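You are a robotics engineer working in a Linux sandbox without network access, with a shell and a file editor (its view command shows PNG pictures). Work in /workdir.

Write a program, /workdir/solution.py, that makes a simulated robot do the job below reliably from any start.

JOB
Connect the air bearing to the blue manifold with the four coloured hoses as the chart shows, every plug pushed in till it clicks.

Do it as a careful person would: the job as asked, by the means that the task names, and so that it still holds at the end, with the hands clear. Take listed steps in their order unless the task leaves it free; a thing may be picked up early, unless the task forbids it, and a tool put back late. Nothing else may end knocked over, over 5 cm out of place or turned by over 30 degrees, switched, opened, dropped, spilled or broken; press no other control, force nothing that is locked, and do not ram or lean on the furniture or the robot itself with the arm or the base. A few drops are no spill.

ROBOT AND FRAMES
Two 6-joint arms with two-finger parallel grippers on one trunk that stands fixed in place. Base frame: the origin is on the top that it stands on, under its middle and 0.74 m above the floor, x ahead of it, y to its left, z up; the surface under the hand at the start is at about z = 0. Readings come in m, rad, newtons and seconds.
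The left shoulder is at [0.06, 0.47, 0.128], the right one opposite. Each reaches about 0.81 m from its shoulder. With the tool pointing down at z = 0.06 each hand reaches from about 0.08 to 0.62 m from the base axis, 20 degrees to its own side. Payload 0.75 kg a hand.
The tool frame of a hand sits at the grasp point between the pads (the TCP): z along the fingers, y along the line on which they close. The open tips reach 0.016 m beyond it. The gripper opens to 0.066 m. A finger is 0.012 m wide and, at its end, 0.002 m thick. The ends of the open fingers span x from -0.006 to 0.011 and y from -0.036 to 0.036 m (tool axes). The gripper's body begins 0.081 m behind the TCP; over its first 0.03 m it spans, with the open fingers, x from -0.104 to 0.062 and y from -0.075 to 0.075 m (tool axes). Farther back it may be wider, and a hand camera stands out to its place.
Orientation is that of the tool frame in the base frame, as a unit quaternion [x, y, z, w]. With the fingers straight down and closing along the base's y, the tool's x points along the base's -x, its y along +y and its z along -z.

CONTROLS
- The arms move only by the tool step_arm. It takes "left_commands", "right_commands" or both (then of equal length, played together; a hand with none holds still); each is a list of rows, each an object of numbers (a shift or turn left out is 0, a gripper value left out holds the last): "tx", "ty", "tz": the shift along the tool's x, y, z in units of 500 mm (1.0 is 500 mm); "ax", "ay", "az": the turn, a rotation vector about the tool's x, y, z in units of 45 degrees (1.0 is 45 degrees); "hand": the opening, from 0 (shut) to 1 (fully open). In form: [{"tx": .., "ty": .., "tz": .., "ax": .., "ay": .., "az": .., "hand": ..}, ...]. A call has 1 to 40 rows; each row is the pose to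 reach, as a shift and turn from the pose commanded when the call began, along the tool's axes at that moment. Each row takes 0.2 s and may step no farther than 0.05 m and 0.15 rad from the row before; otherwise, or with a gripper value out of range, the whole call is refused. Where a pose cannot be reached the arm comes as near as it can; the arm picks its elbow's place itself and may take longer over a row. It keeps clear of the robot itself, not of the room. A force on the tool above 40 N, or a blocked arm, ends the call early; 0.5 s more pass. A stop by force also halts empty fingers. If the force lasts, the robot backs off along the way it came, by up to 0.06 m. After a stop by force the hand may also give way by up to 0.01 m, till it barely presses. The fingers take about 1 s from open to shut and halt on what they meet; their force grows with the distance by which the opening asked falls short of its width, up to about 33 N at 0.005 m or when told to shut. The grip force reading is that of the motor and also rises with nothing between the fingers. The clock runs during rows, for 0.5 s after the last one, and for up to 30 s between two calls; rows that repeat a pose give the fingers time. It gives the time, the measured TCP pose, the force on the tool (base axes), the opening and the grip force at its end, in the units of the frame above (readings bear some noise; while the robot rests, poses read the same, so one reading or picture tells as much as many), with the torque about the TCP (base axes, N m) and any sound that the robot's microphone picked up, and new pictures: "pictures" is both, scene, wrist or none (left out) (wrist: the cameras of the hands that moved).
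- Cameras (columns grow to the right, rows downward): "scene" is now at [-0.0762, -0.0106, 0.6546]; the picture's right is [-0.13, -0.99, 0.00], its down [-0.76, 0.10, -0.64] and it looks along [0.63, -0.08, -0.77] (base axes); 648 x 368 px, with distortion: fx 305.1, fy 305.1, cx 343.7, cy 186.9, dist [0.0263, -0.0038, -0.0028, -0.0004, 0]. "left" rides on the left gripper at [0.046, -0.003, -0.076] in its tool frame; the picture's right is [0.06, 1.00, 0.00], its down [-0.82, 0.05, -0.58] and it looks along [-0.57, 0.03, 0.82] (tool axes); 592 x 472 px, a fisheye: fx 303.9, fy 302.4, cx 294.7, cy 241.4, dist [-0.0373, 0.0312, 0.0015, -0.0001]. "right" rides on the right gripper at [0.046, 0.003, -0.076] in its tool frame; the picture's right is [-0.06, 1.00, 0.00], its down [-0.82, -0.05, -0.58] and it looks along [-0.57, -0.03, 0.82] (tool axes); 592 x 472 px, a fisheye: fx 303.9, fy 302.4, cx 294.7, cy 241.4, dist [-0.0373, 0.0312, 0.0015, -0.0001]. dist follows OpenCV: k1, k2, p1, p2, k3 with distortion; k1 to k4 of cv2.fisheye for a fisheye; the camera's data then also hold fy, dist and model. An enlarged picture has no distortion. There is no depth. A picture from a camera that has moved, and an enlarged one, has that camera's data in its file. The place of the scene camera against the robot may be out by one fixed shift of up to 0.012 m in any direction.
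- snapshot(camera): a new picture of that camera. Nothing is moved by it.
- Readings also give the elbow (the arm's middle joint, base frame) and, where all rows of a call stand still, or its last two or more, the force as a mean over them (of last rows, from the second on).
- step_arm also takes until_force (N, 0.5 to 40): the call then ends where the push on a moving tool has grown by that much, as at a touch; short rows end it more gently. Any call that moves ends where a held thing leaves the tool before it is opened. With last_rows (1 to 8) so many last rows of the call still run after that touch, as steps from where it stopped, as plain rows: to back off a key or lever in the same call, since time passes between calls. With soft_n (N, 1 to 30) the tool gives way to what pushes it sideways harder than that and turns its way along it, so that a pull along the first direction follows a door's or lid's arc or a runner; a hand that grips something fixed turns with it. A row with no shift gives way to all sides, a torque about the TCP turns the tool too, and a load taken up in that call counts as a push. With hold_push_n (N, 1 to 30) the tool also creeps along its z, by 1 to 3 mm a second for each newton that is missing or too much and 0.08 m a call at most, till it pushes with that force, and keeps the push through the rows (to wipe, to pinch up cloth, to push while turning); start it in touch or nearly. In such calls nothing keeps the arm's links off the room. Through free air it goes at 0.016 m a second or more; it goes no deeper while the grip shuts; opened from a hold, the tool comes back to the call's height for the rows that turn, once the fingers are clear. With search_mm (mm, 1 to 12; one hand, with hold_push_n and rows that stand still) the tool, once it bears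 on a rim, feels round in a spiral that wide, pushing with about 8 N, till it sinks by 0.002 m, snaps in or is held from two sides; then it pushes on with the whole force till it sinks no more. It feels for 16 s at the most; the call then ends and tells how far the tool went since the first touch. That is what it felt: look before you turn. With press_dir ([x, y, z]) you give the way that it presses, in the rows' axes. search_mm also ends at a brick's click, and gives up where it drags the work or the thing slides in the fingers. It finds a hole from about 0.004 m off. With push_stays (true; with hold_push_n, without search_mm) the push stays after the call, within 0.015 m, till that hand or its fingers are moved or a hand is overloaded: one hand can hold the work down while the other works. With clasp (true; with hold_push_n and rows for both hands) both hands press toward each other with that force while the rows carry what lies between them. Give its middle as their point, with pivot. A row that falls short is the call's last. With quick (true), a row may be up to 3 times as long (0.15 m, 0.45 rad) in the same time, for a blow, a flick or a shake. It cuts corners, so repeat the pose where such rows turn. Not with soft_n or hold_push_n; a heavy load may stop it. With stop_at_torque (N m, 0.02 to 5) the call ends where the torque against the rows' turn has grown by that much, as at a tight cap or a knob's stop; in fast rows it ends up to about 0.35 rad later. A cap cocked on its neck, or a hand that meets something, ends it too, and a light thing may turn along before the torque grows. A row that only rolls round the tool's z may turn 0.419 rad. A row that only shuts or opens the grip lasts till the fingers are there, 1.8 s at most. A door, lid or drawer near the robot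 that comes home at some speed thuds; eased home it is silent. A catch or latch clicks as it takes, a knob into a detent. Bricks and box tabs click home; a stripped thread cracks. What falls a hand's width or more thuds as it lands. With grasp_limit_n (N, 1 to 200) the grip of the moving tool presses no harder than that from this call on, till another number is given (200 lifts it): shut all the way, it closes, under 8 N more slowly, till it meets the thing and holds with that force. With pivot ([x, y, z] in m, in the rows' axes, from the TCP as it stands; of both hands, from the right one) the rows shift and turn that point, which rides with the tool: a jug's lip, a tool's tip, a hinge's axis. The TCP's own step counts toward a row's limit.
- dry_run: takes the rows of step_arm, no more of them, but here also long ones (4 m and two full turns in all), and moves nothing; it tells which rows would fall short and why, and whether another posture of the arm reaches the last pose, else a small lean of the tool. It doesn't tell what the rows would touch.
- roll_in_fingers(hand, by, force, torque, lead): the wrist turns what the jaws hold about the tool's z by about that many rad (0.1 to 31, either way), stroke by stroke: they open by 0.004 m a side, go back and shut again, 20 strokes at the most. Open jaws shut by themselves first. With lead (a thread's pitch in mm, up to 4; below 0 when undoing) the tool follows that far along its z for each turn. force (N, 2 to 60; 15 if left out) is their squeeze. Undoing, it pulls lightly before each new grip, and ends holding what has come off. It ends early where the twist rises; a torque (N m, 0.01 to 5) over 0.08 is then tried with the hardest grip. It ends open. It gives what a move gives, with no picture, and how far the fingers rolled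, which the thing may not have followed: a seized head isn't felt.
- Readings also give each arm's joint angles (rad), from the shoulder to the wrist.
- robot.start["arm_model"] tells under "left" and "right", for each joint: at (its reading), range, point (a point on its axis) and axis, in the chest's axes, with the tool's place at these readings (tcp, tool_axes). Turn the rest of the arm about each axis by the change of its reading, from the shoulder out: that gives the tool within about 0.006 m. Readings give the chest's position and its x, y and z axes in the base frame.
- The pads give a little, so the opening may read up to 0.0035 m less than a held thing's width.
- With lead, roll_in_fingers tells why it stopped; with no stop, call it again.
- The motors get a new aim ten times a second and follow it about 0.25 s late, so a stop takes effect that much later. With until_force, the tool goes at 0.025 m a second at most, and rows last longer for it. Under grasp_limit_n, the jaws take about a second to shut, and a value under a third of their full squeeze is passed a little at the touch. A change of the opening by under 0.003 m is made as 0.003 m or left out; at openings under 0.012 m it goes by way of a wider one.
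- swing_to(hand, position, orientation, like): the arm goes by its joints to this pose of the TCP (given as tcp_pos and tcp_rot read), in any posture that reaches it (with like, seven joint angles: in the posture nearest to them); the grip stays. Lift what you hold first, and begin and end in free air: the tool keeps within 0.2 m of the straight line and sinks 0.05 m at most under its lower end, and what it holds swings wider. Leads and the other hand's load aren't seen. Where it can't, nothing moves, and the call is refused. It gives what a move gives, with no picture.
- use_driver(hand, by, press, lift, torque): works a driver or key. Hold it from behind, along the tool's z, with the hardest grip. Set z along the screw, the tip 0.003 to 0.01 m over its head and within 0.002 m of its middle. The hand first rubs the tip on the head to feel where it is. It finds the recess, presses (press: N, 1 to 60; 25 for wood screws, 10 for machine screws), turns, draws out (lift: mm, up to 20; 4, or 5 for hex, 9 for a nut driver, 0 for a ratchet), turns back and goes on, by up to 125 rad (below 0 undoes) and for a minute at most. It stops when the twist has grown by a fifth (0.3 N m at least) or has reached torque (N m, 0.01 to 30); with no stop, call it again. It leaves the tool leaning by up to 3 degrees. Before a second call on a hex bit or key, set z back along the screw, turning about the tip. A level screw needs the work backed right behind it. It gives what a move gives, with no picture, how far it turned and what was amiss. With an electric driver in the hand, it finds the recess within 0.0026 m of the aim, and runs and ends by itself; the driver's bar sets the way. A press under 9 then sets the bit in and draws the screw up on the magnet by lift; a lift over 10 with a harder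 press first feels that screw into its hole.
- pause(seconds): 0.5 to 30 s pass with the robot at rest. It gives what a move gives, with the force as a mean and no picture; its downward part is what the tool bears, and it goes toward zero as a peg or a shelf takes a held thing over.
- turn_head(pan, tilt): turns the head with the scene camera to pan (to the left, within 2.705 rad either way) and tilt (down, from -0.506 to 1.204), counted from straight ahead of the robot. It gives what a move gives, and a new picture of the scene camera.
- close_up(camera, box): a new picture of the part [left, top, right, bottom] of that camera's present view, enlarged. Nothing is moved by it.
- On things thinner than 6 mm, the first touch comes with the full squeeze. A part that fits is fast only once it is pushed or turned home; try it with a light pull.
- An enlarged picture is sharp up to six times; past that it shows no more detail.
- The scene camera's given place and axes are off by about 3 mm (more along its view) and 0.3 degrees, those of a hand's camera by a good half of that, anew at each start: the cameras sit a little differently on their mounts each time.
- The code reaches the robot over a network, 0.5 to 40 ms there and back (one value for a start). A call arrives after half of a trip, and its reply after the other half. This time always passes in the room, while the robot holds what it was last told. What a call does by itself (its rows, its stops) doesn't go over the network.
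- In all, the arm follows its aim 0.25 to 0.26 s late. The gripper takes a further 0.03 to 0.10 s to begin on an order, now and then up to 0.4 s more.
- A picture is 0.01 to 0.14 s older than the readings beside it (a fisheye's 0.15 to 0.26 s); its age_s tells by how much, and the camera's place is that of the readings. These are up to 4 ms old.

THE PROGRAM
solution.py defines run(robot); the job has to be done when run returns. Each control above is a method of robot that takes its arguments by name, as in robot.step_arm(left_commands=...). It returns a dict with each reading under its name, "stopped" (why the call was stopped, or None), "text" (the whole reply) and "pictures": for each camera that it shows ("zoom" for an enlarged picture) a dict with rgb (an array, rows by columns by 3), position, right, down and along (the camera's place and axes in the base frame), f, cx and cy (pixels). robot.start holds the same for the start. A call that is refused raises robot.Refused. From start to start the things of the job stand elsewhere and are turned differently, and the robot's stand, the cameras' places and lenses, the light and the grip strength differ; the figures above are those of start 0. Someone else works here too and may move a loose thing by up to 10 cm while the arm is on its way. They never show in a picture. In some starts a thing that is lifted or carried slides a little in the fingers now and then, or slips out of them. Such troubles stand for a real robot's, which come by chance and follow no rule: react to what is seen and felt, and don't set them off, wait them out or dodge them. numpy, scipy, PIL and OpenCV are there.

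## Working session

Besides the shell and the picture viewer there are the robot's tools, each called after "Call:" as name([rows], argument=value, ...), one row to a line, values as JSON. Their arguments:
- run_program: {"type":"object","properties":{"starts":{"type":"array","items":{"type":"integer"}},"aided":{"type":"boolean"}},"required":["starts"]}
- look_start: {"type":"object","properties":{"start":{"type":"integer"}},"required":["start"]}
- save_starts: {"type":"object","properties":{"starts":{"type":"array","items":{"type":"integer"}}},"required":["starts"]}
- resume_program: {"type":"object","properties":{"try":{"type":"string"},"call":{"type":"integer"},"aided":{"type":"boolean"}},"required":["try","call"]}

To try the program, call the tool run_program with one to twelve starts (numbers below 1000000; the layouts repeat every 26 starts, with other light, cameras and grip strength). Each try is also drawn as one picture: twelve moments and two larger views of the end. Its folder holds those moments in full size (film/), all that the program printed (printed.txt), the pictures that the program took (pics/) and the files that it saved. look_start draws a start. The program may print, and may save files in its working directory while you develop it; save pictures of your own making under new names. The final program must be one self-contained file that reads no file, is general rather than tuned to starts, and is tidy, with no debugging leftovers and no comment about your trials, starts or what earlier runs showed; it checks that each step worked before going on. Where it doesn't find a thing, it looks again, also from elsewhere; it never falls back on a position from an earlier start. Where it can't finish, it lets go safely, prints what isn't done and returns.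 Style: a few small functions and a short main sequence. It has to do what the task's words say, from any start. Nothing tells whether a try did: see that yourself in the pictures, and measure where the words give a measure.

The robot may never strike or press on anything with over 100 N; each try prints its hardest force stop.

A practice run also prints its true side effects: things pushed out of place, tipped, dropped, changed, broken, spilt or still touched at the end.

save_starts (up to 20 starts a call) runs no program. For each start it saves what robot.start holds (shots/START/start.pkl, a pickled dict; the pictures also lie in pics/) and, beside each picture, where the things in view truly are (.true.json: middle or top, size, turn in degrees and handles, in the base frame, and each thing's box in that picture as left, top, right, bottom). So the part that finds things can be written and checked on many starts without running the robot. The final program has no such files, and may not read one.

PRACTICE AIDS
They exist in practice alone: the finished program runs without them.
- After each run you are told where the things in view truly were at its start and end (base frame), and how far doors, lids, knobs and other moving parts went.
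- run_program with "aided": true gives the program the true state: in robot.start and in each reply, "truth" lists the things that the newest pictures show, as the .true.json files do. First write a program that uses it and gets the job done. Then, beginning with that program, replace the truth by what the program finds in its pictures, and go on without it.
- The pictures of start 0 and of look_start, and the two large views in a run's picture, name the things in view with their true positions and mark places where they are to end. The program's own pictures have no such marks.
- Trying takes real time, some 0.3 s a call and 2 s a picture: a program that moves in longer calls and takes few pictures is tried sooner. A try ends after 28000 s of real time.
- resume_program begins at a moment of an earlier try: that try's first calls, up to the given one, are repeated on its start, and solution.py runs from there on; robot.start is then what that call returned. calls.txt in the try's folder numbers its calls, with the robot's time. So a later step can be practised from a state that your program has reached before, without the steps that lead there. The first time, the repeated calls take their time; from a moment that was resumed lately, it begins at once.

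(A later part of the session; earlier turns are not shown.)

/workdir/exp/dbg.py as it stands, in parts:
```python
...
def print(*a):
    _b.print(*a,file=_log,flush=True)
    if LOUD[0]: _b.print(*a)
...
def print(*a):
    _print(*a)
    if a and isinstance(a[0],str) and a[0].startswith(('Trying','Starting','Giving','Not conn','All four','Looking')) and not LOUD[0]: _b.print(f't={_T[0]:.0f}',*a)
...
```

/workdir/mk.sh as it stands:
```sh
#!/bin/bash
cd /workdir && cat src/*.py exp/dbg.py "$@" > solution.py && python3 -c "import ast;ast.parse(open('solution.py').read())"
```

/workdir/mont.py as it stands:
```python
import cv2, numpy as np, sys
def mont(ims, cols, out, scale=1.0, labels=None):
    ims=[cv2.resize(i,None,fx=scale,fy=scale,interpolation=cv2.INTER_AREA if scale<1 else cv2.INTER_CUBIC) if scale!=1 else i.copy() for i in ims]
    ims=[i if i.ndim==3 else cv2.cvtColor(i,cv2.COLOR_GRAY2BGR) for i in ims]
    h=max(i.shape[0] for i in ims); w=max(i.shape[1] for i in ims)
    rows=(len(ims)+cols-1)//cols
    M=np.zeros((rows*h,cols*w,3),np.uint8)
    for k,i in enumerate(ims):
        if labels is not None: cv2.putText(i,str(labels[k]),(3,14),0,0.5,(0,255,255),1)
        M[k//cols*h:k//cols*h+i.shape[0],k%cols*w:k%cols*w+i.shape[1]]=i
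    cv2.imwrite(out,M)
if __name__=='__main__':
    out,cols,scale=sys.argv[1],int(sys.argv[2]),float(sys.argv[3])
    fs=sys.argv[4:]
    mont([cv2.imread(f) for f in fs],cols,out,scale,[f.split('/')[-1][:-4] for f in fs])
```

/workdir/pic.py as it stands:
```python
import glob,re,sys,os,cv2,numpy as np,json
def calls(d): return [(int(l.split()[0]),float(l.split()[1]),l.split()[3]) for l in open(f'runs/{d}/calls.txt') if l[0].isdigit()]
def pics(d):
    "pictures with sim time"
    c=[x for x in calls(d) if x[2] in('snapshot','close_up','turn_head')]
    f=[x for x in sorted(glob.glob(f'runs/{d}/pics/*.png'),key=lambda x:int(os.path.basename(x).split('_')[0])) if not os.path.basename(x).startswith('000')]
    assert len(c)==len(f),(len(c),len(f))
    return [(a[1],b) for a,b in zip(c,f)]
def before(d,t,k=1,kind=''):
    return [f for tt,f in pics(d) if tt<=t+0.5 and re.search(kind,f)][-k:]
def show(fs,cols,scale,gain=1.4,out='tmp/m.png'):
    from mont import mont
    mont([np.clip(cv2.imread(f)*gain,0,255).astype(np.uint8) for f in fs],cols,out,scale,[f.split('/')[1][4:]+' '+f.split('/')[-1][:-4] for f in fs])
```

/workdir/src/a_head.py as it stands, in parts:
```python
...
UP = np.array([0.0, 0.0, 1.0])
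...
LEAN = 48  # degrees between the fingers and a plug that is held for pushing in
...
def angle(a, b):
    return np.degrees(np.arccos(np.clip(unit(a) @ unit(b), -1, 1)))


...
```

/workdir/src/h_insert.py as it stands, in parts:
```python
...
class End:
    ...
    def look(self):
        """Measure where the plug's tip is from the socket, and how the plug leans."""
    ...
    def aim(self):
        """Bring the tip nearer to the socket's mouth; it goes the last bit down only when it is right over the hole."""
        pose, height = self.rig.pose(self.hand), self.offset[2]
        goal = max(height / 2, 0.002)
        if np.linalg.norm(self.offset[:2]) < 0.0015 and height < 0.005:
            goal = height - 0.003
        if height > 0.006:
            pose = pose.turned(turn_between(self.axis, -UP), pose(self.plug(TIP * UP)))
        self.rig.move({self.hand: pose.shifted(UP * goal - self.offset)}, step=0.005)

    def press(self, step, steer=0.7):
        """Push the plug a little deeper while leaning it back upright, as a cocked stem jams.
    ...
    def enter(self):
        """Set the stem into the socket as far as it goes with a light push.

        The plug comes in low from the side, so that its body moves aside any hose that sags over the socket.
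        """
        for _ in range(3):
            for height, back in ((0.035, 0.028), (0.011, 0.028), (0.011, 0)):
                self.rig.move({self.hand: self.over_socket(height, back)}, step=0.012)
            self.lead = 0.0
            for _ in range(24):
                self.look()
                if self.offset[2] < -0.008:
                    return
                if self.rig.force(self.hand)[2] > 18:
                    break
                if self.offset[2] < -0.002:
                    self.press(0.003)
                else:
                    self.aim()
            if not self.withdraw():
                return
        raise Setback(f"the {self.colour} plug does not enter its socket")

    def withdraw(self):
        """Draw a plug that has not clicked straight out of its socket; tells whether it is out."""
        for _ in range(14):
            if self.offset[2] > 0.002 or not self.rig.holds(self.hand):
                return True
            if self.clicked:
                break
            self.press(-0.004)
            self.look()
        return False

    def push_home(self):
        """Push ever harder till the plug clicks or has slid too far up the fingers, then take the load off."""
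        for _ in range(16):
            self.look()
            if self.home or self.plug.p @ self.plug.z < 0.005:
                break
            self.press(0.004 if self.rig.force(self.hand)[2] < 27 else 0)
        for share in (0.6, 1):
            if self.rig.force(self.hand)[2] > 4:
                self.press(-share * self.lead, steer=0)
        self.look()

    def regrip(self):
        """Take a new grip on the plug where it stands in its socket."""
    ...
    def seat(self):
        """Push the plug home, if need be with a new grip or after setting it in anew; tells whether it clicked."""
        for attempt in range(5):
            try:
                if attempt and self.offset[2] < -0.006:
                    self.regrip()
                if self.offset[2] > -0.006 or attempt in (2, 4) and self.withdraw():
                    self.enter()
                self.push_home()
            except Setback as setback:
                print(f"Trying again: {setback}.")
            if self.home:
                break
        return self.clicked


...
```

```bash
cd /workdir && grep -l "Looking again" runs/03[12]_start*/printed.txt; grep -A14 "locate right" runs/033_start34/log.txt | head -16 | cut -c1-170; for r in 031 032; do for d in runs/${r}_start*; do python3 plog.py ${d#runs/}; done; done | python3 -c "
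import sys,re,collections
C=collections.Counter(); M=[]
for l in sys.stdin:
    if 'SNAP' in l:
        F=[int(x) for x in re.findall(r'F(-?\d+)',l.split('SNAP')[0])]
        C[sum(f>=27 for f in F)]+=1; M.append(max(F+[0]))
print(sorted(C.items())); print(sorted(M))
"
```

```text
    locate right [-8. -8. -8.]
t=390.7 l [0.201 0.062 0.103] err [ 2.3 -2.  -7.6] 1.3° F [4.8, -10.2, -4.3] op 0.0146 q [ 1.15  0.51 -1.58]
t=391.8 l [0.197 0.065 0.095] err [-1.9  0.9  8.2] 1.1° F [1.8, -2.1, 4.4] op 0.0146 q [ 1.3   0.5  -1.76]
t=393.1 l [0.199 0.042 0.081] err [-0.2  5.1 -6. ] 0.4° F [-4.0, 7.0, 1.5] op 0.0146 q [ 1.3   0.47 -1.72]
pic 5 left
pic 6 left
    locate left [-11.  -1.   2.]
    look left off [-1.3  6.   3. ] tilt [-0.5  1.8] q [0.6  0.05] E [ 0.2 -0.7 -4.5] lean 49 p [ 7.7 -1.   5.8]
t=395.0 l [0.2   0.035 0.081] err [-0.3 -0.1  0.8] 0.1° F [-4.6, 9.4, -0.5] op 0.0146 q [ 1.29  0.46 -1.71]
pic 7 left
    look left off [-0.3 -0.8  2.2] tilt [-0.7  2.1] q [0.59 0.66] E [ 0.3 -0.6 -4.4] lean 49 p [ 7.8 -0.7  6.9]
t=396.3 l [0.2   0.035 0.078] err [ 0.3 -1.3  0.6] 0.4° F [-2.7, 6.9, 0.6] op 0.0146 q [ 1.3   0.46 -1.71]
pic 8 left
    look left off [ 0.4 -2.   0.1] tilt [-0.8  2.1] q [0.59 0.59] E [ 0.6 -0.5 -4.4] lean 49 p [ 7.7 -1.3  7.2]
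t=397.3 l [0.2   0.036 0.077] err [-0.1 -1.1 -2.9] 0.4° F [0.5, 1.0, -1.9] op 0.0146 q [ 1.28  0.46 -1.7 ]
--
[(0, 121), (1, 9), (2, 1), (3, 1), (4, 1)]
[14, 14, 14, 14, 15, 15, 15, 15, 15, 16, 16, 16, 16, 16, 16, 16, 16, 16, 16, 16, 16, 16, 16, 17, 17, 17, 17, 17, 17, 17, 17, 17, 17, 17, 18, 18, 18, 18, 18, 18, 18, 18, 18, 18, 18, 18, 18, 18, 18, 18, 18, 18, 18, 18, 18, 18, 19, 19, 19, 19, 19, 19, 19, 19, 19, 19, 19, 19, 20, 20, 20, 20, 20, 20, 20, 20, 20, 20, 20, 20, 20, 20, 20, 21, 21, 21, 21, 21, 22, 22, 22, 22, 22, 22, 22, 22, 22, 23, 23, 23, 23, 23, 24, 24, 24, 24, 24, 24, 24, 24, 24, 24, 24, 25, 25, 25, 25, 26, 26, 26, 26, 27, 27, 27, 27, 28, 28, 28, 29, 30, 30, 30, 30]
```

```bash
cd /workdir && python3 - <<'E'
def sub(f,a,b):
    s=open(f).read(); assert s.count(a)==1,(f,a,s.count(a)); open(f,'w').write(s.replace(a,b))
f='src/h_insert.py'
sub(f,'''            for height, back in ((0.035, 0.028), (0.011, 0.028), (0.011, 0)):
''','''            if not self.withdraw():
                return
            for height, back in ((0.035, 0.028), (0.016, 0.028), (0.016, 0.028), (0.016, 0)):
''')
sub(f,'''                    self.aim()
            if not self.withdraw():
                return
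''','''                    self.aim()
''')
sub(f,'if height > 0.006:','if height > 0.004:')
sub(f,'''        for _ in range(16):
            self.look()
            if self.home or self.plug.p @ self.plug.z < 0.005:
                break
            self.press(0.004 if self.rig.force(self.hand)[2] < 27 else 0)
''','''        for _ in range(14):
            self.look()
            force = self.rig.force(self.hand)[2]
            if self.home or force > 33 or self.plug.p @ self.plug.z < 0.005:
                break
            self.press(0.004 if force < 27 else 0)
''')
sub(f,'''                if attempt and self.offset[2] < -0.006:
                    self.regrip()
                if self.offset[2] > -0.006 or attempt in (2, 4) and self.withdraw():
''','''                if self.offset[2] < -0.005 and (attempt or angle(self.plug.z, UP) > LEAN + 3):
                    self.regrip()
                if self.offset[2] > -0.005 or attempt in (2, 4):
''')
E
./mk.sh
```

```text
(no output)
```

Call:
run_program(starts=[60,38,43,35,70,26,50,28,30,32,29,27])

```text
start 60: the program ran to its end; ended at 542 s after 662 calls; force stops 0; side effects: none; picture: runs/035_start60/film.png
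truly, at the start (base frame, m): blue test hose middle [0.369, 0.256, 0.004]; blue hose plug middle [0.3, 0.188, 0.008], turned 142.0 degrees; blue hose plug middle [0.358, 0.16, 0.008], turned 153.0 degrees; yellow test hose middle [0.115, -0.3, 0.004]; yellow hose plug middle [0.081, -0.21, 0.008], turned 178.0 degrees; yellow hose plug middle [0.144, -0.208, 0.008], turned 6.0 degrees; red test hose middle [0.22, 0.053, 0.027]; red hose plug middle [0.128, 0.029, 0.008], turned -37.0 degrees; red hose plug middle [0.18, -0.013, 0.008], turned -28.0 degrees; green test hose middle [0.349, -0.361, 0.004]; green hose plug middle [0.32, -0.268, 0.008], turned 174.0 degrees; green hose plug middle [0.384, -0.27, 0.008], turned 171.0 degrees; hose chart middle [0.529, -0.03, 0.133], turned -92.0 degrees
truly, at the end (base frame, m): blue test hose middle [0.305, -0.026, 0.133]; blue hose plug middle [0.291, -0.085, 0.046], turned 34.0 degrees; blue hose plug middle [0.332, 0.035, 0.046], turned 16.0 degrees; yellow test hose middle [0.245, -0.024, 0.131]; yellow hose plug middle [0.291, 0.035, 0.046], turned 145.0 degrees; yellow hose plug middle [0.207, -0.085, 0.046], turned 175.0 degrees; red test hose middle [0.26, -0.036, 0.11]; red hose plug middle [0.249, 0.035, 0.046], turned -167.0 degrees; red hose plug middle [0.333, -0.085, 0.046], turned 137.0 degrees; green test hose middle [0.223, -0.025, 0.133]; green hose plug middle [0.207, 0.035, 0.046], turned 140.0 degrees; green hose plug middle [0.249, -0.085, 0.046], turned 169.0 degrees
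t=542 All four hoses are connected.

start 38: the program ran to its end; ended at 667 s after 848 calls; force stops 1, the hardest at 40 N; side effects: none; picture: runs/035_start38/film.png
truly, at the start (base frame, m): blue test hose middle [0.331, 0.223, 0.004]; blue hose plug middle [0.323, 0.127, 0.008], turned -178.0 degrees; blue hose plug middle [0.385, 0.143, 0.008], turned -166.0 degrees; yellow test hose middle [0.15, -0.289, 0.004]; yellow hose plug middle [0.075, -0.228, 0.008], turned -152.0 degrees; yellow hose plug middle [0.129, -0.194, 0.008], turned 36.0 degrees; red test hose middle [0.234, 0.224, 0.004]; red hose plug middle [0.16, 0.163, 0.008], turned -31.0 degrees; red hose plug middle [0.214, 0.13, 0.008], turned 147.0 degrees; green test hose middle [0.302, -0.401, 0.004]; green hose plug middle [0.315, -0.305, 0.008], turned 149.0 degrees; green hose plug middle [0.372, -0.334, 0.008], turned 146.0 degrees; hose chart middle [0.544, -0.062, 0.133], turned -95.0 degrees
truly, at the end (base frame, m): blue test hose middle [0.32, -0.029, 0.133]; blue hose plug middle [0.333, 0.035, 0.046], turned 168.0 degrees; blue hose plug middle [0.291, -0.085, 0.046], turned 166.0 degrees; yellow test hose middle [0.242, -0.023, 0.131]; yellow hose plug middle [0.291, 0.035, 0.046], turned -178.0 degrees; yellow hose plug middle [0.207, -0.085, 0.046], turned 174.0 degrees; red test hose middle [0.285, -0.027, 0.132]; red hose plug middle [0.333, -0.085, 0.046], turned -1.0 degrees; red hose plug middle [0.249, 0.035, 0.046], turned 12.0 degrees; green test hose middle [0.236, -0.023, 0.133]; green hose plug middle [0.249, -0.085, 0.046], turned 22.0 degrees; green hose plug middle [0.207, 0.035, 0.046], turned 26.0 degrees
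t=151 Trying again: a move was stopped (stopped in row 3 (left hand): the force on the tool passed its limit at 40 N (the readings are from after the stop); the commanded pose is now the measured one).
t=667 All four hoses are connected.

start 43: the program ran to its end; ended at 520 s after 635 calls; force stops 0; side effects: none; picture: runs/035_start43/film.png
truly, at the start (base frame, m): blue test hose middle [0.387, 0.194, 0.004]; blue hose plug middle [0.319, 0.124, 0.008], turned 143.0 degrees; blue hose plug middle [0.377, 0.097, 0.008], turned 154.0 degrees; yellow test hose middle [0.051, -0.265, 0.004]; yellow hose plug middle [0.081, -0.174, 0.008], turned 139.0 degrees; yellow hose plug middle [0.132, -0.213, 0.008], turned -33.0 degrees; red test hose middle [0.103, 0.164, 0.004]; red hose plug middle [0.135, 0.073, 0.008], turned 39.0 degrees; red hose plug middle [0.185, 0.113, 0.008], turned -143.0 degrees; green test hose middle [0.31, -0.426, 0.004]; green hose plug middle [0.321, -0.329, 0.008], turned 151.0 degrees; green hose plug middle [0.378, -0.357, 0.008], turned 147.0 degrees; hose chart middle [0.562, -0.024, 0.133], turned -92.0 degrees
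truly, at the end (base frame, m): blue test hose middle [0.318, -0.027, 0.134]; blue hose plug middle [0.333, 0.035, 0.046], turned 168.0 degrees; blue hose plug middle [0.291, -0.085, 0.046], turned 169.0 degrees; yellow test hose middle [0.243, -0.022, 0.131]; yellow hose plug middle [0.291, 0.035, 0.046], turned 171.0 degrees; yellow hose plug middle [0.207, -0.085, 0.046], turned 174.0 degrees; red test hose middle [0.297, -0.025, 0.131]; red hose plug middle [0.249, 0.035, 0.046], turned 163.0 degrees; red hose plug middle [0.333, -0.085, 0.046], turned 157.0 degrees; green test hose middle [0.221, -0.025, 0.133]; green hose plug middle [0.207, 0.035, 0.046], turned 139.0 degrees; green hose plug middle [0.249, -0.085, 0.046], turned 168.0 degrees
t=144 Starting over: the fingers missed the yellow plug.
t=520 All four hoses are connected.

start 35: the program ran to its end; ended at 560 s after 676 calls; force stops 0; side effects: none; picture: runs/035_start35/film.png
truly, at the start (base frame, m): blue test hose middle [0.399, 0.328, 0.004]; blue hose plug middle [0.365, 0.238, 0.008], turned 166.0 degrees; blue hose plug middle [0.429, 0.236, 0.008], turned 177.0 degrees; yellow test hose middle [0.189, -0.297, 0.004]; yellow hose plug middle [0.154, -0.208, 0.008], turned 179.0 degrees; yellow hose plug middle [0.218, -0.205, 0.008], turned 17.0 degrees; red test hose middle [0.165, 0.306, 0.004]; red hose plug middle [0.158, 0.21, 0.008], turned 16.0 degrees; red hose plug middle [0.22, 0.226, 0.008], turned -166.0 degrees; green test hose middle [0.263, -0.335, 0.004]; green hose plug middle [0.284, -0.24, 0.008], turned 144.0 degrees; green hose plug middle [0.338, -0.274, 0.008], turned 142.0 degrees; hose chart middle [0.587, -0.017, 0.133],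 turned -87.0 degrees
truly, at the end (base frame, m): blue test hose middle [0.359, 0.024, 0.134]; blue hose plug middle [0.341, -0.035, 0.046], turned -11.0 degrees; blue hose plug middle [0.383, 0.085, 0.046], turned 21.0 degrees; yellow test hose middle [0.304, 0.027, 0.131]; yellow hose plug middle [0.257, -0.035, 0.046], turned 11.0 degrees; yellow hose plug middle [0.341, 0.085, 0.046], turned 18.0 degrees; red test hose middle [0.332, 0.023, 0.131]; red hose plug middle [0.383, -0.035, 0.046], turned -6.0 degrees; red hose plug middle [0.299, 0.085, 0.046], turned 7.0 degrees; green test hose middle [0.284, 0.025, 0.134]; green hose plug middle [0.299, -0.035, 0.046], turned 23.0 degrees; green hose plug middle [0.257, 0.085, 0.046], turned 19.0 degrees
t=560 All four hoses are connected.

start 70: the program ran to its end; ended at 506 s after 590 calls; force stops 0; side effects: none; picture: runs/035_start70/film.png
truly, at the start (base frame, m): blue test hose middle [0.298, 0.245, 0.004]; blue hose plug middle [0.329, 0.15, 0.008], turned -145.0 degrees; blue hose plug middle [0.388, 0.203, 0.008], turned -136.0 degrees; yellow test hose middle [0.232, -0.392, 0.004]; yellow hose plug middle [0.187, -0.306, 0.008], turned -175.0 degrees; yellow hose plug middle [0.251, -0.297, 0.008], turned 12.0 degrees; red test hose middle [0.215, 0.306, 0.009]; red hose plug middle [0.193, 0.226, 0.01], turned -169.0 degrees; red hose plug middle [0.219, 0.217, 0.008], turned 177.0 degrees; green test hose middle [0.475, -0.33, 0.004]; green hose plug middle [0.437, -0.24, 0.008], turned 180.0 degrees; green hose plug middle [0.501, -0.236, 0.008], turned 176.0 degrees; hose chart middle [0.586, 0.092, 0.133], turned -98.0 degrees
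truly, at the end (base frame, m): blue test hose middle [0.355, 0.026, 0.133]; blue hose plug middle [0.341, -0.035, 0.046], turned 22.0 degrees; blue hose plug middle [0.383, 0.085, 0.046], turned 10.0 degrees; yellow test hose middle [0.294, 0.028, 0.131]; yellow hose plug middle [0.341, 0.085, 0.046], turned 156.0 degrees; yellow hose plug middle [0.257, -0.035, 0.046], turned 154.0 degrees; red test hose middle [0.341, 0.025, 0.132]; red hose plug middle [0.299, 0.085, 0.046], turned -170.0 degrees; red hose plug middle [0.383, -0.035, 0.046], turned -144.0 degrees; green test hose middle [0.268, 0.024, 0.132]; green hose plug middle [0.257, 0.085, 0.046], turned 158.0 degrees; green hose plug middle [0.299, -0.035, 0.046], turned 155.0 degrees
t=34 Trying again: the red plug is not where it was expected.
t=506 All four hoses are connected.

start 26: the program ran to its end; ended at 676 s after 723 calls; force stops 0; side effects: none; picture: runs/035_start26/film.png
truly, at the start (base frame, m): blue test hose middle [0.381, 0.255, 0.006]; blue hose plug middle [0.427, 0.173, 0.008], turned 36.0 degrees; blue hose plug middle [0.459, 0.204, 0.008], turned 37.0 degrees; yellow test hose middle [0.245, -0.347, 0.004]; yellow hose plug middle [0.189, -0.268, 0.008], turned -167.0 degrees; yellow hose plug middle [0.251, -0.25, 0.008], turned 20.0 degrees; red test hose middle [0.312, 0.272, 0.006]; red hose plug middle [0.251, 0.196, 0.008], turned 161.0 degrees; red hose plug middle [0.317, 0.174, 0.008], turned 164.0 degrees; green test hose middle [0.389, -0.305, 0.004]; green hose plug middle [0.372, -0.209, 0.008], turned 161.0 degrees; green hose plug middle [0.436, -0.22, 0.008], turned 163.0 degrees; hose chart middle [0.617, -0.01, 0.133],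 turned -88.0 degrees
truly, at the end (base frame, m): blue test hose middle [0.363, 0.023, 0.133]; blue hose plug middle [0.383, 0.085, 0.046], turned 170.0 degrees; blue hose plug middle [0.341, -0.035, 0.046], turned 139.0 degrees; yellow test hose middle [0.306, 0.025, 0.131]; yellow hose plug middle [0.257, -0.035, 0.046], turned 10.0 degrees; yellow hose plug middle [0.341, 0.085, 0.046], turned 22.0 degrees; red test hose middle [0.332, 0.022, 0.131]; red hose plug middle [0.383, -0.035, 0.046], turned 22.0 degrees; red hose plug middle [0.299, 0.085, 0.046], turned 14.0 degrees; green test hose middle [0.267, 0.023, 0.132]; green hose plug middle [0.257, 0.085, 0.046], turned 167.0 degrees; green hose plug middle [0.299, -0.035, 0.046], turned 168.0 degrees
t=5 Looking again: the two rows of sockets are not both in view.
t=6 Looking again: the two rows of sockets are not both in view.
t=8 Looking again: the two rows of sockets are not both in view.
t=9 Looking again: the two rows of sockets are not both in view.
t=9 Starting over: the sockets or the chart were not found.
t=312 Trying again: the fingers missed the blue plug.
t=335 Trying again: the blue plug is not where it was expected.
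t=356 Trying again: the blue plug is not where it was expected.
t=379 Trying again: the blue plug is not where it was expected.
t=401 Trying again: the blue plug is not where it was expected.
t=424 Trying again: the blue plug is not where it was expected.
t=676 All four hoses are connected.

start 50: the program ran to its end; ended at 479 s after 573 calls; force stops 0; side effects: none; picture: runs/035_start50/film.png
truly, at the start (base frame, m): blue test hose middle [0.375, 0.138, 0.004]; blue hose plug middle [0.383, 0.042, 0.008], turned -169.0 degrees; blue hose plug middle [0.441, 0.067, 0.008], turned -158.0 degrees; yellow test hose middle [0.247, -0.472, 0.004]; yellow hose plug middle [0.196, -0.39, 0.008], turned -170.0 degrees; yellow hose plug middle [0.258, -0.376, 0.008], turned 17.0 degrees; red test hose middle [0.185, 0.134, 0.004]; red hose plug middle [0.18, 0.037, 0.008], turned 17.0 degrees; red hose plug middle [0.241, 0.055, 0.008], turned -165.0 degrees; green test hose middle [0.359, -0.458, 0.004]; green hose plug middle [0.345, -0.362, 0.008], turned 160.0 degrees; green hose plug middle [0.408, -0.374, 0.008], turned 162.0 degrees; hose chart middle [0.555, -0.204, 0.133], turned -87.0 degrees
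truly, at the end (base frame, m): blue test hose middle [0.303, -0.124, 0.133]; blue hose plug middle [0.291, -0.185, 0.046], turned 19.0 degrees; blue hose plug middle [0.333, -0.065, 0.046], turned 14.0 degrees; yellow test hose middle [0.242, -0.122, 0.131]; yellow hose plug middle [0.291, -0.065, 0.046], turned 167.0 degrees; yellow hose plug middle [0.207, -0.185, 0.046], turned 170.0 degrees; red test hose middle [0.286, -0.126, 0.131]; red hose plug middle [0.333, -0.185, 0.046], turned 21.0 degrees; red hose plug middle [0.249, -0.065, 0.046], turned 18.0 degrees; green test hose middle [0.234, -0.124, 0.134]; green hose plug middle [0.249, -0.185, 0.046], turned 9.0 degrees; green hose plug middle [0.207, -0.065, 0.046], turned 18.0 degrees; hose chart middle [0.555, -0.204, 0.133], turned -87.0 degrees
t=480 All four hoses are connected.

start 28: the program ran to its end; ended at 577 s after 723 calls; force stops 0; side effects: none; picture: runs/035_start28/film.png
truly, at the start (base frame, m): blue test hose middle [0.482, 0.216, 0.004]; blue hose plug middle [0.439, 0.129, 0.008], turned 160.0 degrees; blue hose plug middle [0.503, 0.121, 0.008], turned 172.0 degrees; yellow test hose middle [0.29, -0.441, 0.004]; yellow hose plug middle [0.221, -0.373, 0.008], turned -157.0 degrees; yellow hose plug middle [0.279, -0.345, 0.008], turned 30.0 degrees; red test hose middle [0.25, 0.221, 0.004]; red hose plug middle [0.234, 0.125, 0.008], turned 10.0 degrees; red hose plug middle [0.297, 0.136, 0.008], turned -172.0 degrees; green test hose middle [0.376, -0.436, 0.004]; green hose plug middle [0.352, -0.342, 0.008], turned 171.0 degrees; green hose plug middle [0.416, -0.347, 0.008], turned 168.0 degrees; hose chart middle [0.64, -0.221, 0.133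], turned -89.0 degrees
truly, at the end (base frame, m): blue test hose middle [0.405, -0.073, 0.133]; blue hose plug middle [0.391, -0.135, 0.046], turned 21.0 degrees; blue hose plug middle [0.433, -0.015, 0.046], turned 23.0 degrees; yellow test hose middle [0.356, -0.074, 0.131]; yellow hose plug middle [0.307, -0.135, 0.046], turned 13.0 degrees; yellow hose plug middle [0.391, -0.015, 0.046], turned 22.0 degrees; red test hose middle [0.399, -0.076, 0.131]; red hose plug middle [0.349, -0.015, 0.046], turned 171.0 degrees; red hose plug middle [0.433, -0.135, 0.046], turned 171.0 degrees; green test hose middle [0.317, -0.077, 0.132]; green hose plug middle [0.307, -0.015, 0.046], turned 176.0 degrees; green hose plug middle [0.349, -0.135, 0.046], turned 164.0 degrees
t=577 All four hoses are connected.

start 30: the program ran to its end; ended at 510 s after 624 calls; force stops 0; side effects: none; picture: runs/035_start30/film.png
truly, at the start (base frame, m): blue test hose middle [0.457, 0.324, 0.004]; blue hose plug middle [0.436, 0.23, 0.008], turned 174.0 degrees; blue hose plug middle [0.5, 0.237, 0.008], turned -175.0 degrees; yellow test hose middle [0.278, -0.213, 0.004]; yellow hose plug middle [0.199, -0.157, 0.008], turned -148.0 degrees; yellow hose plug middle [0.25, -0.12, 0.008], turned 8.0 degrees; red test hose middle [0.234, 0.327, 0.004]; red hose plug middle [0.161, 0.265, 0.008], turned -30.0 degrees; red hose plug middle [0.216, 0.232, 0.008], turned 148.0 degrees; green test hose middle [0.499, -0.292, 0.004]; green hose plug middle [0.424, -0.231, 0.008], turned -152.0 degrees; green hose plug middle [0.478, -0.198, 0.008], turned -155.0 degrees; hose chart middle [0.65, 0.021, 0.133], turned -86.0 degrees
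truly, at the end (base frame, m): blue test hose middle [0.42, 0.073, 0.133]; blue hose plug middle [0.433, 0.135, 0.046], turned 170.0 degrees; blue hose plug middle [0.391, 0.015, 0.046], turned 170.0 degrees; yellow test hose middle [0.342, 0.08, 0.131]; yellow hose plug middle [0.391, 0.135, 0.046], turned 160.0 degrees; yellow hose plug middle [0.307, 0.015, 0.046], turned 151.0 degrees; red test hose middle [0.396, 0.075, 0.131]; red hose plug middle [0.349, 0.135, 0.046], turned 168.0 degrees; red hose plug middle [0.433, 0.015, 0.046], turned 152.0 degrees; green test hose middle [0.333, 0.075, 0.134]; green hose plug middle [0.349, 0.015, 0.046], turned 13.0 degrees; green hose plug middle [0.307, 0.135, 0.046], turned 18.0 degrees
t=510 All four hoses are connected.

start 32: the program ran to its end; ended at 559 s after 667 calls; force stops 0; side effects: none; picture: runs/035_start32/film.png
truly, at the start (base frame, m): blue test hose middle [0.324, 0.336, 0.004]; blue hose plug middle [0.33, 0.239, 0.008], turned -170.0 degrees; blue hose plug middle [0.389, 0.264, 0.008], turned -158.0 degrees; yellow test hose middle [0.123, -0.248, 0.004]; yellow hose plug middle [0.129, -0.152, 0.008], turned 154.0 degrees; yellow hose plug middle [0.189, -0.176, 0.008], turned -19.0 degrees; red test hose middle [0.133, 0.291, 0.004]; red hose plug middle [0.137, 0.194, 0.008], turned 22.0 degrees; red hose plug middle [0.196, 0.218, 0.008], turned -160.0 degrees; green test hose middle [0.435, -0.363, 0.004]; green hose plug middle [0.422, -0.267, 0.008], turned 165.0 degrees; green hose plug middle [0.485, -0.28, 0.008], turned 162.0 degrees; hose chart middle [0.568, 0.005, 0.133], turned -83.0 degrees
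truly, at the end (base frame, m): blue test hose middle [0.367, 0.023, 0.134]; blue hose plug middle [0.383, 0.085, 0.046], turned 160.0 degrees; blue hose plug middle [0.341, -0.035, 0.046], turned 156.0 degrees; yellow test hose middle [0.304, 0.027, 0.131]; yellow hose plug middle [0.257, -0.035, 0.046], turned 13.0 degrees; yellow hose plug middle [0.341, 0.085, 0.046], turned 36.0 degrees; red test hose middle [0.349, 0.025, 0.131]; red hose plug middle [0.299, 0.085, 0.046], turned 176.0 degrees; red hose plug middle [0.383, -0.035, 0.046], turned 158.0 degrees; green test hose middle [0.271, 0.024, 0.133]; green hose plug middle [0.257, 0.085, 0.046], turned 158.0 degrees; green hose plug middle [0.299, -0.035, 0.046], turned 160.0 degrees
t=558 All four hoses are connected.

start 29: the program ran to its end; ended at 541 s after 662 calls; force stops 0; side effects: none; picture: runs/035_start29/film.png
truly, at the start (base frame, m): blue test hose middle [0.378, 0.299, 0.004]; blue hose plug middle [0.334, 0.213, 0.008], turned 160.0 degrees; blue hose plug middle [0.398, 0.204, 0.008], turned 171.0 degrees; yellow test hose middle [0.287, -0.353, 0.004]; yellow hose plug middle [0.256, -0.262, 0.008], turned 177.0 degrees; yellow hose plug middle [0.32, -0.262, 0.008], turned 4.0 degrees; red test hose middle [0.182, 0.305, 0.004]; red hose plug middle [0.203, 0.21, 0.008], turned 33.0 degrees; red hose plug middle [0.257, 0.244, 0.008], turned -150.0 degrees; green test hose middle [0.416, -0.349, 0.004]; green hose plug middle [0.367, -0.266, 0.008], turned -173.0 degrees; green hose plug middle [0.43, -0.254, 0.008], turned -176.0 degrees; hose chart middle [0.58, 0.006, 0.133], turned -85.0 degrees
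truly, at the end (base frame, m): blue test hose middle [0.355, 0.028, 0.134]; blue hose plug middle [0.341, -0.035, 0.047], turned -1.0 degrees; blue hose plug middle [0.383, 0.085, 0.046], turned 16.0 degrees; yellow test hose middle [0.306, 0.026, 0.131]; yellow hose plug middle [0.257, -0.035, 0.046], turned 7.0 degrees; yellow hose plug middle [0.341, 0.085, 0.046], turned 19.0 degrees; red test hose middle [0.344, 0.024, 0.131]; red hose plug middle [0.299, 0.085, 0.046], turned 172.0 degrees; red hose plug middle [0.383, -0.035, 0.046], turned 157.0 degrees; green test hose middle [0.282, 0.024, 0.134]; green hose plug middle [0.299, -0.035, 0.046], turned 14.0 degrees; green hose plug middle [0.257, 0.085, 0.046], turned 20.0 degrees
t=541 All four hoses are connected.

start 27: the program ran to its end; ended at 115 s after 152 calls; force stops 0; side effects: none; picture: runs/035_start27/film.png
truly, at the start (base frame, m): blue test hose middle [0.467, 0.248, 0.004]; blue hose plug middle [0.402, 0.181, 0.008], turned 146.0 degrees; blue hose plug middle [0.457, 0.15, 0.008], turned 150.0 degrees; yellow test hose middle [0.288, -0.36, 0.004]; yellow hose plug middle [0.292, -0.263, 0.008], turned 155.0 degrees; yellow hose plug middle [0.351, -0.287, 0.008], turned -17.0 degrees; red test hose middle [0.151, 0.172, 0.004]; red hose plug middle [0.15, 0.076, 0.008], turned 19.0 degrees; red hose plug middle [0.21, 0.096, 0.008], turned -163.0 degrees; green test hose middle [0.476, -0.362, 0.004]; green hose plug middle [0.45, -0.268, 0.008], turned 172.0 degrees; green hose plug middle [0.514, -0.273, 0.008], turned 169.0 degrees; hose chart middle [0.635, 0.073, 0.133], turned -80.0 degrees
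truly, at the end (base frame, m): blue test hose middle [0.467, 0.248, 0.004]; blue hose plug middle [0.402, 0.181, 0.008], turned 146.0 degrees; blue hose plug middle [0.457, 0.15, 0.008], turned 150.0 degrees; yellow test hose middle [0.288, -0.36, 0.004]; yellow hose plug middle [0.292, -0.263, 0.008], turned 155.0 degrees; yellow hose plug middle [0.351, -0.287, 0.008], turned -17.0 degrees; red test hose middle [0.151, 0.172, 0.004]; red hose plug middle [0.15, 0.076, 0.008], turned 19.0 degrees; red hose plug middle [0.21, 0.096, 0.008], turned -163.0 degrees; green test hose middle [0.476, -0.362, 0.004]; green hose plug middle [0.45, -0.268, 0.008], turned 172.0 degrees; green hose plug middle [0.514, -0.273, 0.008], turned 169.0 degrees
two rows of sockets are not both in view.
t=61 Looking again: the two rows of sockets are not both in view.
t=61 Starting over: the sockets or the chart were not found.
t=64 Looking again: the two rows of sockets are not both in view.
t=65 Looking again: the two rows of sockets are not both in view.
t=67 Looking again: the two rows of sockets are not both in view.
t=68 Looking again: the two rows of sockets are not both in view.
t=68 Starting over: the sockets or the chart were not found.
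t=71 Looking again: the two rows of sockets are not both in view.
t=73 Looking again: the two rows of sockets are not both in view.
t=74 Looking again: the two rows of sockets are not both in view.
t=76 Looking again: the two rows of sockets are not both in view.
t=76 Starting over: the sockets or the chart were not found.
t=79 Looking again: the two rows of sockets are not both in view.
t=80 Looking again: the two rows of sockets are not both in view.
t=82 Looking again: the two rows of sockets are not both in view.
t=83 Looking again: the two rows of sockets are not both in view.
t=83 Starting over: the sockets or the chart were not found.
t=86 Looking again: the two rows of sockets are not both in view.
t=87 Looking again: the two rows of sockets are not both in view.
t=89 Looking again: the two rows of sockets are not both in view.
t=90 Looking again: the two rows of sockets are not both in view.
t=90 Starting over: the sockets or the chart were not found.
t=93 Looking again: the two rows of sockets are not both in view.
t=95 Looking again: the two rows of sockets are not both in view.
t=96 Looking again: the two rows of sockets are not both in view.
t=98 Looking again: the two rows of sockets are not both in view.
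t=98 Starting over: the sockets or the chart were not found.
t=101 Looking again: the two rows of sockets are not both in view.
t=102 Looking again: the two rows of sockets are not both in view.
t=104 Looking again: the two rows of sockets are not both in view.
t=105 Looking again: the two rows of sockets are not both in view.
t=105 Starting over: the sockets or the chart were not found.
t=108 Looking again: the two rows of sockets are not both in view.
t=110 Looking again: the two rows of sockets are not both in view.
t=111 Looking again: the two rows of sockets are not both in view.
t=113 Looking again: the two rows of sockets are not both in view.
t=113 Starting over: the sockets or the chart were not found.
t=115 Not connected: red, yellow, blue, green
```

```bash
cd /workdir && python3 -c "
from pic import *
a=pics('035_start27'); b=pics('035_start26')
import cv2
print(cv2.imread(a[1][1]).shape)
show([a[i][1] for i in (0,1,3)]+[b[i][1] for i in (0,1,9)],3,0.8,gain=1)"
```

```text
(372, 648, 3)
```

View /workdir/tmp/m.png

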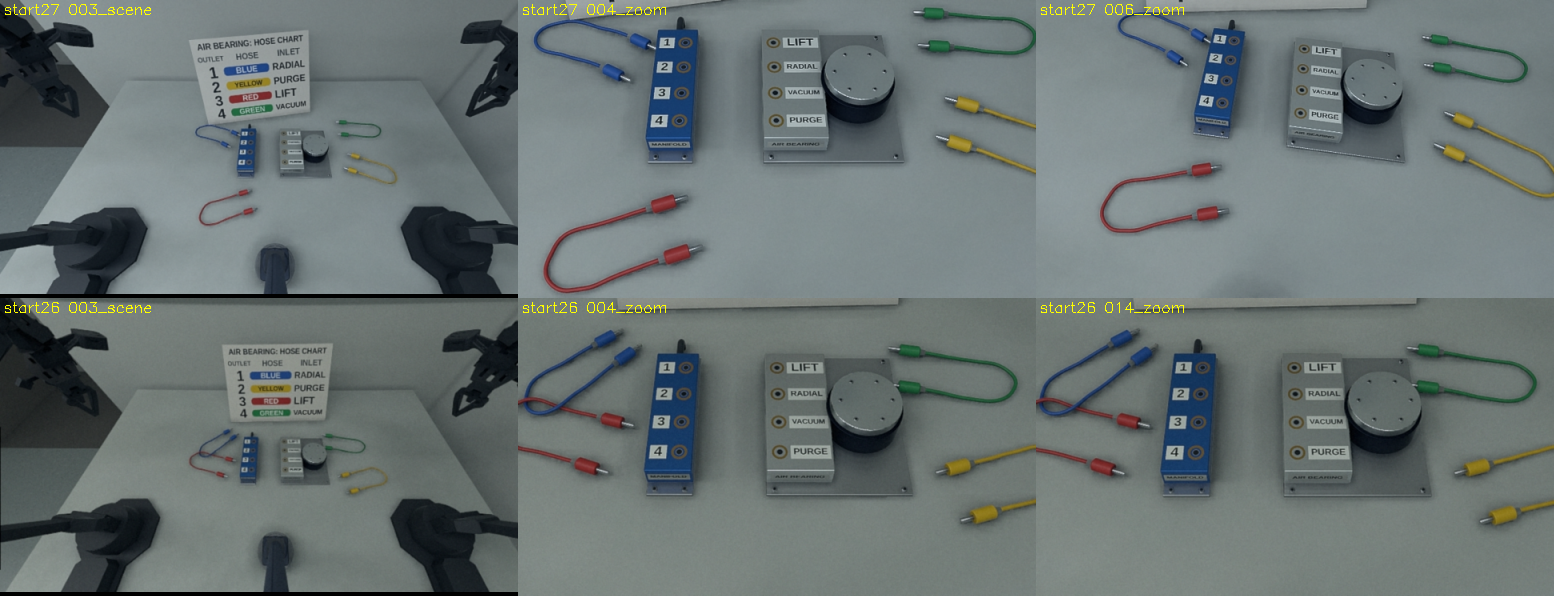

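Call:
save_starts(starts=[1000,1001,1002,1003,1004,1005,1006,1007,1008,1009,1010,1011,1012,1013,1014,1015,1016,1017,1018,1019])

```text
shots/1000: start.pkl, pics/000_scene.true.json, pics/000_right.true.json, pics/000_left.true.json
shots/1001: start.pkl, pics/000_scene.true.json, pics/000_right.true.json, pics/000_left.true.json
shots/1002: start.pkl, pics/000_scene.true.json, pics/000_right.true.json, pics/000_left.true.json
shots/1003: start.pkl, pics/000_scene.true.json, pics/000_right.true.json, pics/000_left.true.json
shots/1004: start.pkl, pics/000_scene.true.json, pics/000_right.true.json, pics/000_left.true.json
shots/1005: start.pkl, pics/000_scene.true.json, pics/000_right.true.json, pics/000_left.true.json
shots/1006: start.pkl, pics/000_scene.true.json, pics/000_right.true.json, pics/000_left.true.json
shots/1007: start.pkl, pics/000_scene.true.json, pics/000_right.true.json, pics/000_left.true.json
shots/1008: start.pkl, pics/000_scene.true.json, pics/000_right.true.json, pics/000_left.true.json
shots/1009: start.pkl, pics/000_scene.true.json, pics/000_right.true.json, pics/000_left.true.json
shots/1010: start.pkl, pics/000_scene.true.json, pics/000_right.true.json, pics/000_left.true.json
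shots/1011: start.pkl, pics/000_scene.true.json, pics/000_right.true.json, pics/000_left.true.json
shots/1012: start.pkl, pics/000_scene.true.json, pics/000_right.true.json, pics/000_left.true.json
shots/1013: start.pkl, pics/000_scene.true.json, pics/000_right.true.json, pics/000_left.true.json
shots/1014: start.pkl, pics/000_scene.true.json, pics/000_right.true.json, pics/000_left.true.json
shots/1015: start.pkl, pics/000_scene.true.json, pics/000_right.true.json, pics/000_left.true.json
shots/1016: start.pkl, pics/000_scene.true.json, pics/000_right.true.json, pics/000_left.true.json
shots/1017: start.pkl, pics/000_scene.true.json, pics/000_right.true.json, pics/000_left.true.json
shots/1018: start.pkl, pics/000_scene.true.json, pics/000_right.true.json, pics/000_left.true.json
shots/1019: start.pkl, pics/000_scene.true.json, pics/000_right.true.json, pics/000_left.true.json
```

```bash
cd /workdir && cat lv.py; python3 plog.py 035_start38 | cut -c1-900 | sed -n 1,16p
```

```text
import json, glob, sys, time
for f in sorted(glob.glob('/workdir/src/*.py')): exec(open(f).read())
from mont import mont
np.set_printoptions(precision=4, suppress=True, linewidth=200)
def loadpic(f):
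    p=json.load(open(f.replace('.png','.json')))
    p={k:(np.array(v) if isinstance(v,list) else v) for k,v in p.items()}
    p['rgb']=cv2.imread(f)[:,:,::-1].copy(); return p
def load(f): return View(loadpic(f))
def bgr(v,gain=1.0): return np.clip(v.rgb[:,:,::-1]*gain,0,255).astype(np.uint8).copy()
def dots(im,uv,col=(0,255,0)):
    for u in np.asarray(uv).reshape(-1,2):
        if np.isfinite(u).all() and abs(u).max()<5000: cv2.circle(im,tuple(int(round(k*16)) for k in u),12,col,-1,cv2.LINE_AA,4)
def drawplug(im,v,pose,col=(0,255,0)):
    for pr in (BODY,STEM): dots(im,v.project(pose(silhouette(v,pose,pr,50)[0])),col)
def drawrings(im,v,T,S,col=(255,0,255)):
    for r in (RING_INNER,RING_OUTER): dots(im,v.project(T(S[:,None]+circle(r,20))),col)

===== red t=
 held: l[L88 a-2 r-1 z8 NO] l[L91 a-2 r-1 z8 NO] r[L52 a9 r5 z6 NO] r[L52 a9 r5 z6 NO] l[L47 a8 r4 z6] r[L52 a9 r5 z5 NO] l[L47 a8 r4 z5] l[L46 a8 r4 z5] r[L47 a8 r-6 z5] LOCl[-4,-3,-2] LOCr[-10,-4,-6]
 l t=83.0 E(1,0,0): (-3,2,14|-1,1|7,7) (3,-4,10|0,0|6,7) (-0,-1,6|0,0|6,6) (2,1,3|0,0|7,6) (1,1,2|0,0|7,5) (-0,0,-1|0,-0|7,6) (-0,-1,-3|0,-1|7,5) F6 (-0,-0,-5|-0,-0|7,5) F8 (-0,-0,-6|0,0|7,4) F10 (0,-1,-6|-0,0|8,3) F8 (0,-0,-10|0,0|7,6)
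 r t=98.5 E(-2,-0,5): (-3,-6,10|-2,-1|6,8) (3,0,6|0,0|6,7) (2,1,5|0,-0|6,7) (1,0,3|-0,-1|6,7) (-0,0,0|-0,-1|5,6) (-0,1,-3|-0,-0|6,6) F5 (0,1,-4|0,2|6,5) F7 (0,1,-6|-0,1|6,7) F5 (-0,1,-6|-0,1|6,6) F6 (0,1,-10|1,1|6,5)
 l t=108.1 E(0,0,-0): (0,-0,-10|-0,0|7,5) F11 (-0,-1,-11|-0,-0|7,4) F15 (0,-1,-11|-0,-0|7,4) F17 (0,-0,-12|-0,0|7,4) F12 (0,-0,-12|0,0|7,4) F20 LOCl[-4,-4,-0] (0,0,-17|0,0|6,1) F24 LOCl[-4,-4,-0] (0,0,-17|-0,1|5,2) F26 LOCl[-4,-4,-0] (0,0,-17|-0,0|6,2) F27 LOCl[-4,-4,-0] (0,0,-17|0,1|5,2) F29 LOCl[-4,-4,-0] (0,0,-16|-0,0|5,2) F29 LOCl[-4,-4,-0] (0,1,-16|-0,0|6,2) F28 LOCl[-4,-4,-0] (0,2,-16|0,1|6,2) F28 LOCl[-4,-4,-0] (0,2,-16|0,1|5,2) F26 LOCl[-4,-4,-0] (0,1,-16|0,-0|7,2) F31 F8 F0 LOCl[-4,-4,-0] (0,4,-16|-0,4|5,2) LOCl[-3,-3,-1] (-1,4,-16|-2,4|5,2)
t=136.5 p78  regrip left LOCl[-3,-4,-1]
 l t=136.5 E(0,0,0): (-2,11,-14|-4,15|6,2) LOCl[-3,-4,-1] (-2,12,-14|-4,16|6,2) LOCl[-3,-3,-1] (-1,11,-14|-3,19|4,2)
t=142.7 p84  regrip left F-2 LOCl[-3,-3,-1]
 l t=145.5 E(1,0,0): (-1,10,-15|-2,17|5,2) F-9 LOCl[-3,-3,-1] (-0,8,-15|-0,14|5,2) F-15 LOCl[-4,-4,-1] (-1,9,-15|-2,13|4,1)
t=149.0 p90  >> step_arm ['stopped in row 3 (left hand): the force on the tool passed its limit at 40 N (the readings are from after the stop); the commanded pose is now the measured
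t=149.0 p90 Trying again: a move was stopped (stopped in row 3 (left hand): the force on the tool passed its limit at 40 N (the readings are from after the stop); the commanded pose  LOCl[-3,-3,-1]
 l t=153.7 E(1,0,0): (-1,14,-12|-1,19|4,2)
t=153.7 p92  regrip left LOCl[-3,-3,-1]
 l t=153.7 E(1,0,0): (-1,16,-12|-1,22|4,2) F4 LOCl[-3,-3,-1] (-1,14,-13|-1,18|4,2) F0 LOCl[-4,-3,-1] (-1,12,-14|-0,15|5,2) F-0 LOCl[-4,-4,-1] (-1,11,-14|-0,12|6,2) F0 LOCl[-4,-4,-0] (-1,8,-15|0,6|5,2) F1 LOCl[-4,-4,-0] (-1,7,-15|1,4|6,2) F8 (-1,7,-15|2,2|5,2) F16 LOCl[-4,-4,0] (-0,5,-15|1,-0|5,2) F20 LOCl[-4,-4,0] (0,-1,-15|2,-7|7,2) F23 LOCl[-4,-4,0] (0,-2,-16|-0,-4|7,2) F25 (-0,-1,-18|-1,1|6,2) F31 LOCl[-4,-4,-0] (0,-2,-18|0,-0|6,2) F29 (0,-1,-18|0,1|6,3) F27 (0,-1,-18|0,-1|6,2) F28 F3 LOCl[-4,-4,-0] (0,1,-19|-0,4|6,2) LOCl[-4,-4,-1] (0,1,-18|-0,4|5,2)
t=183.0 p120  regrip left F4 LOCl[-4,-4,-1]
```

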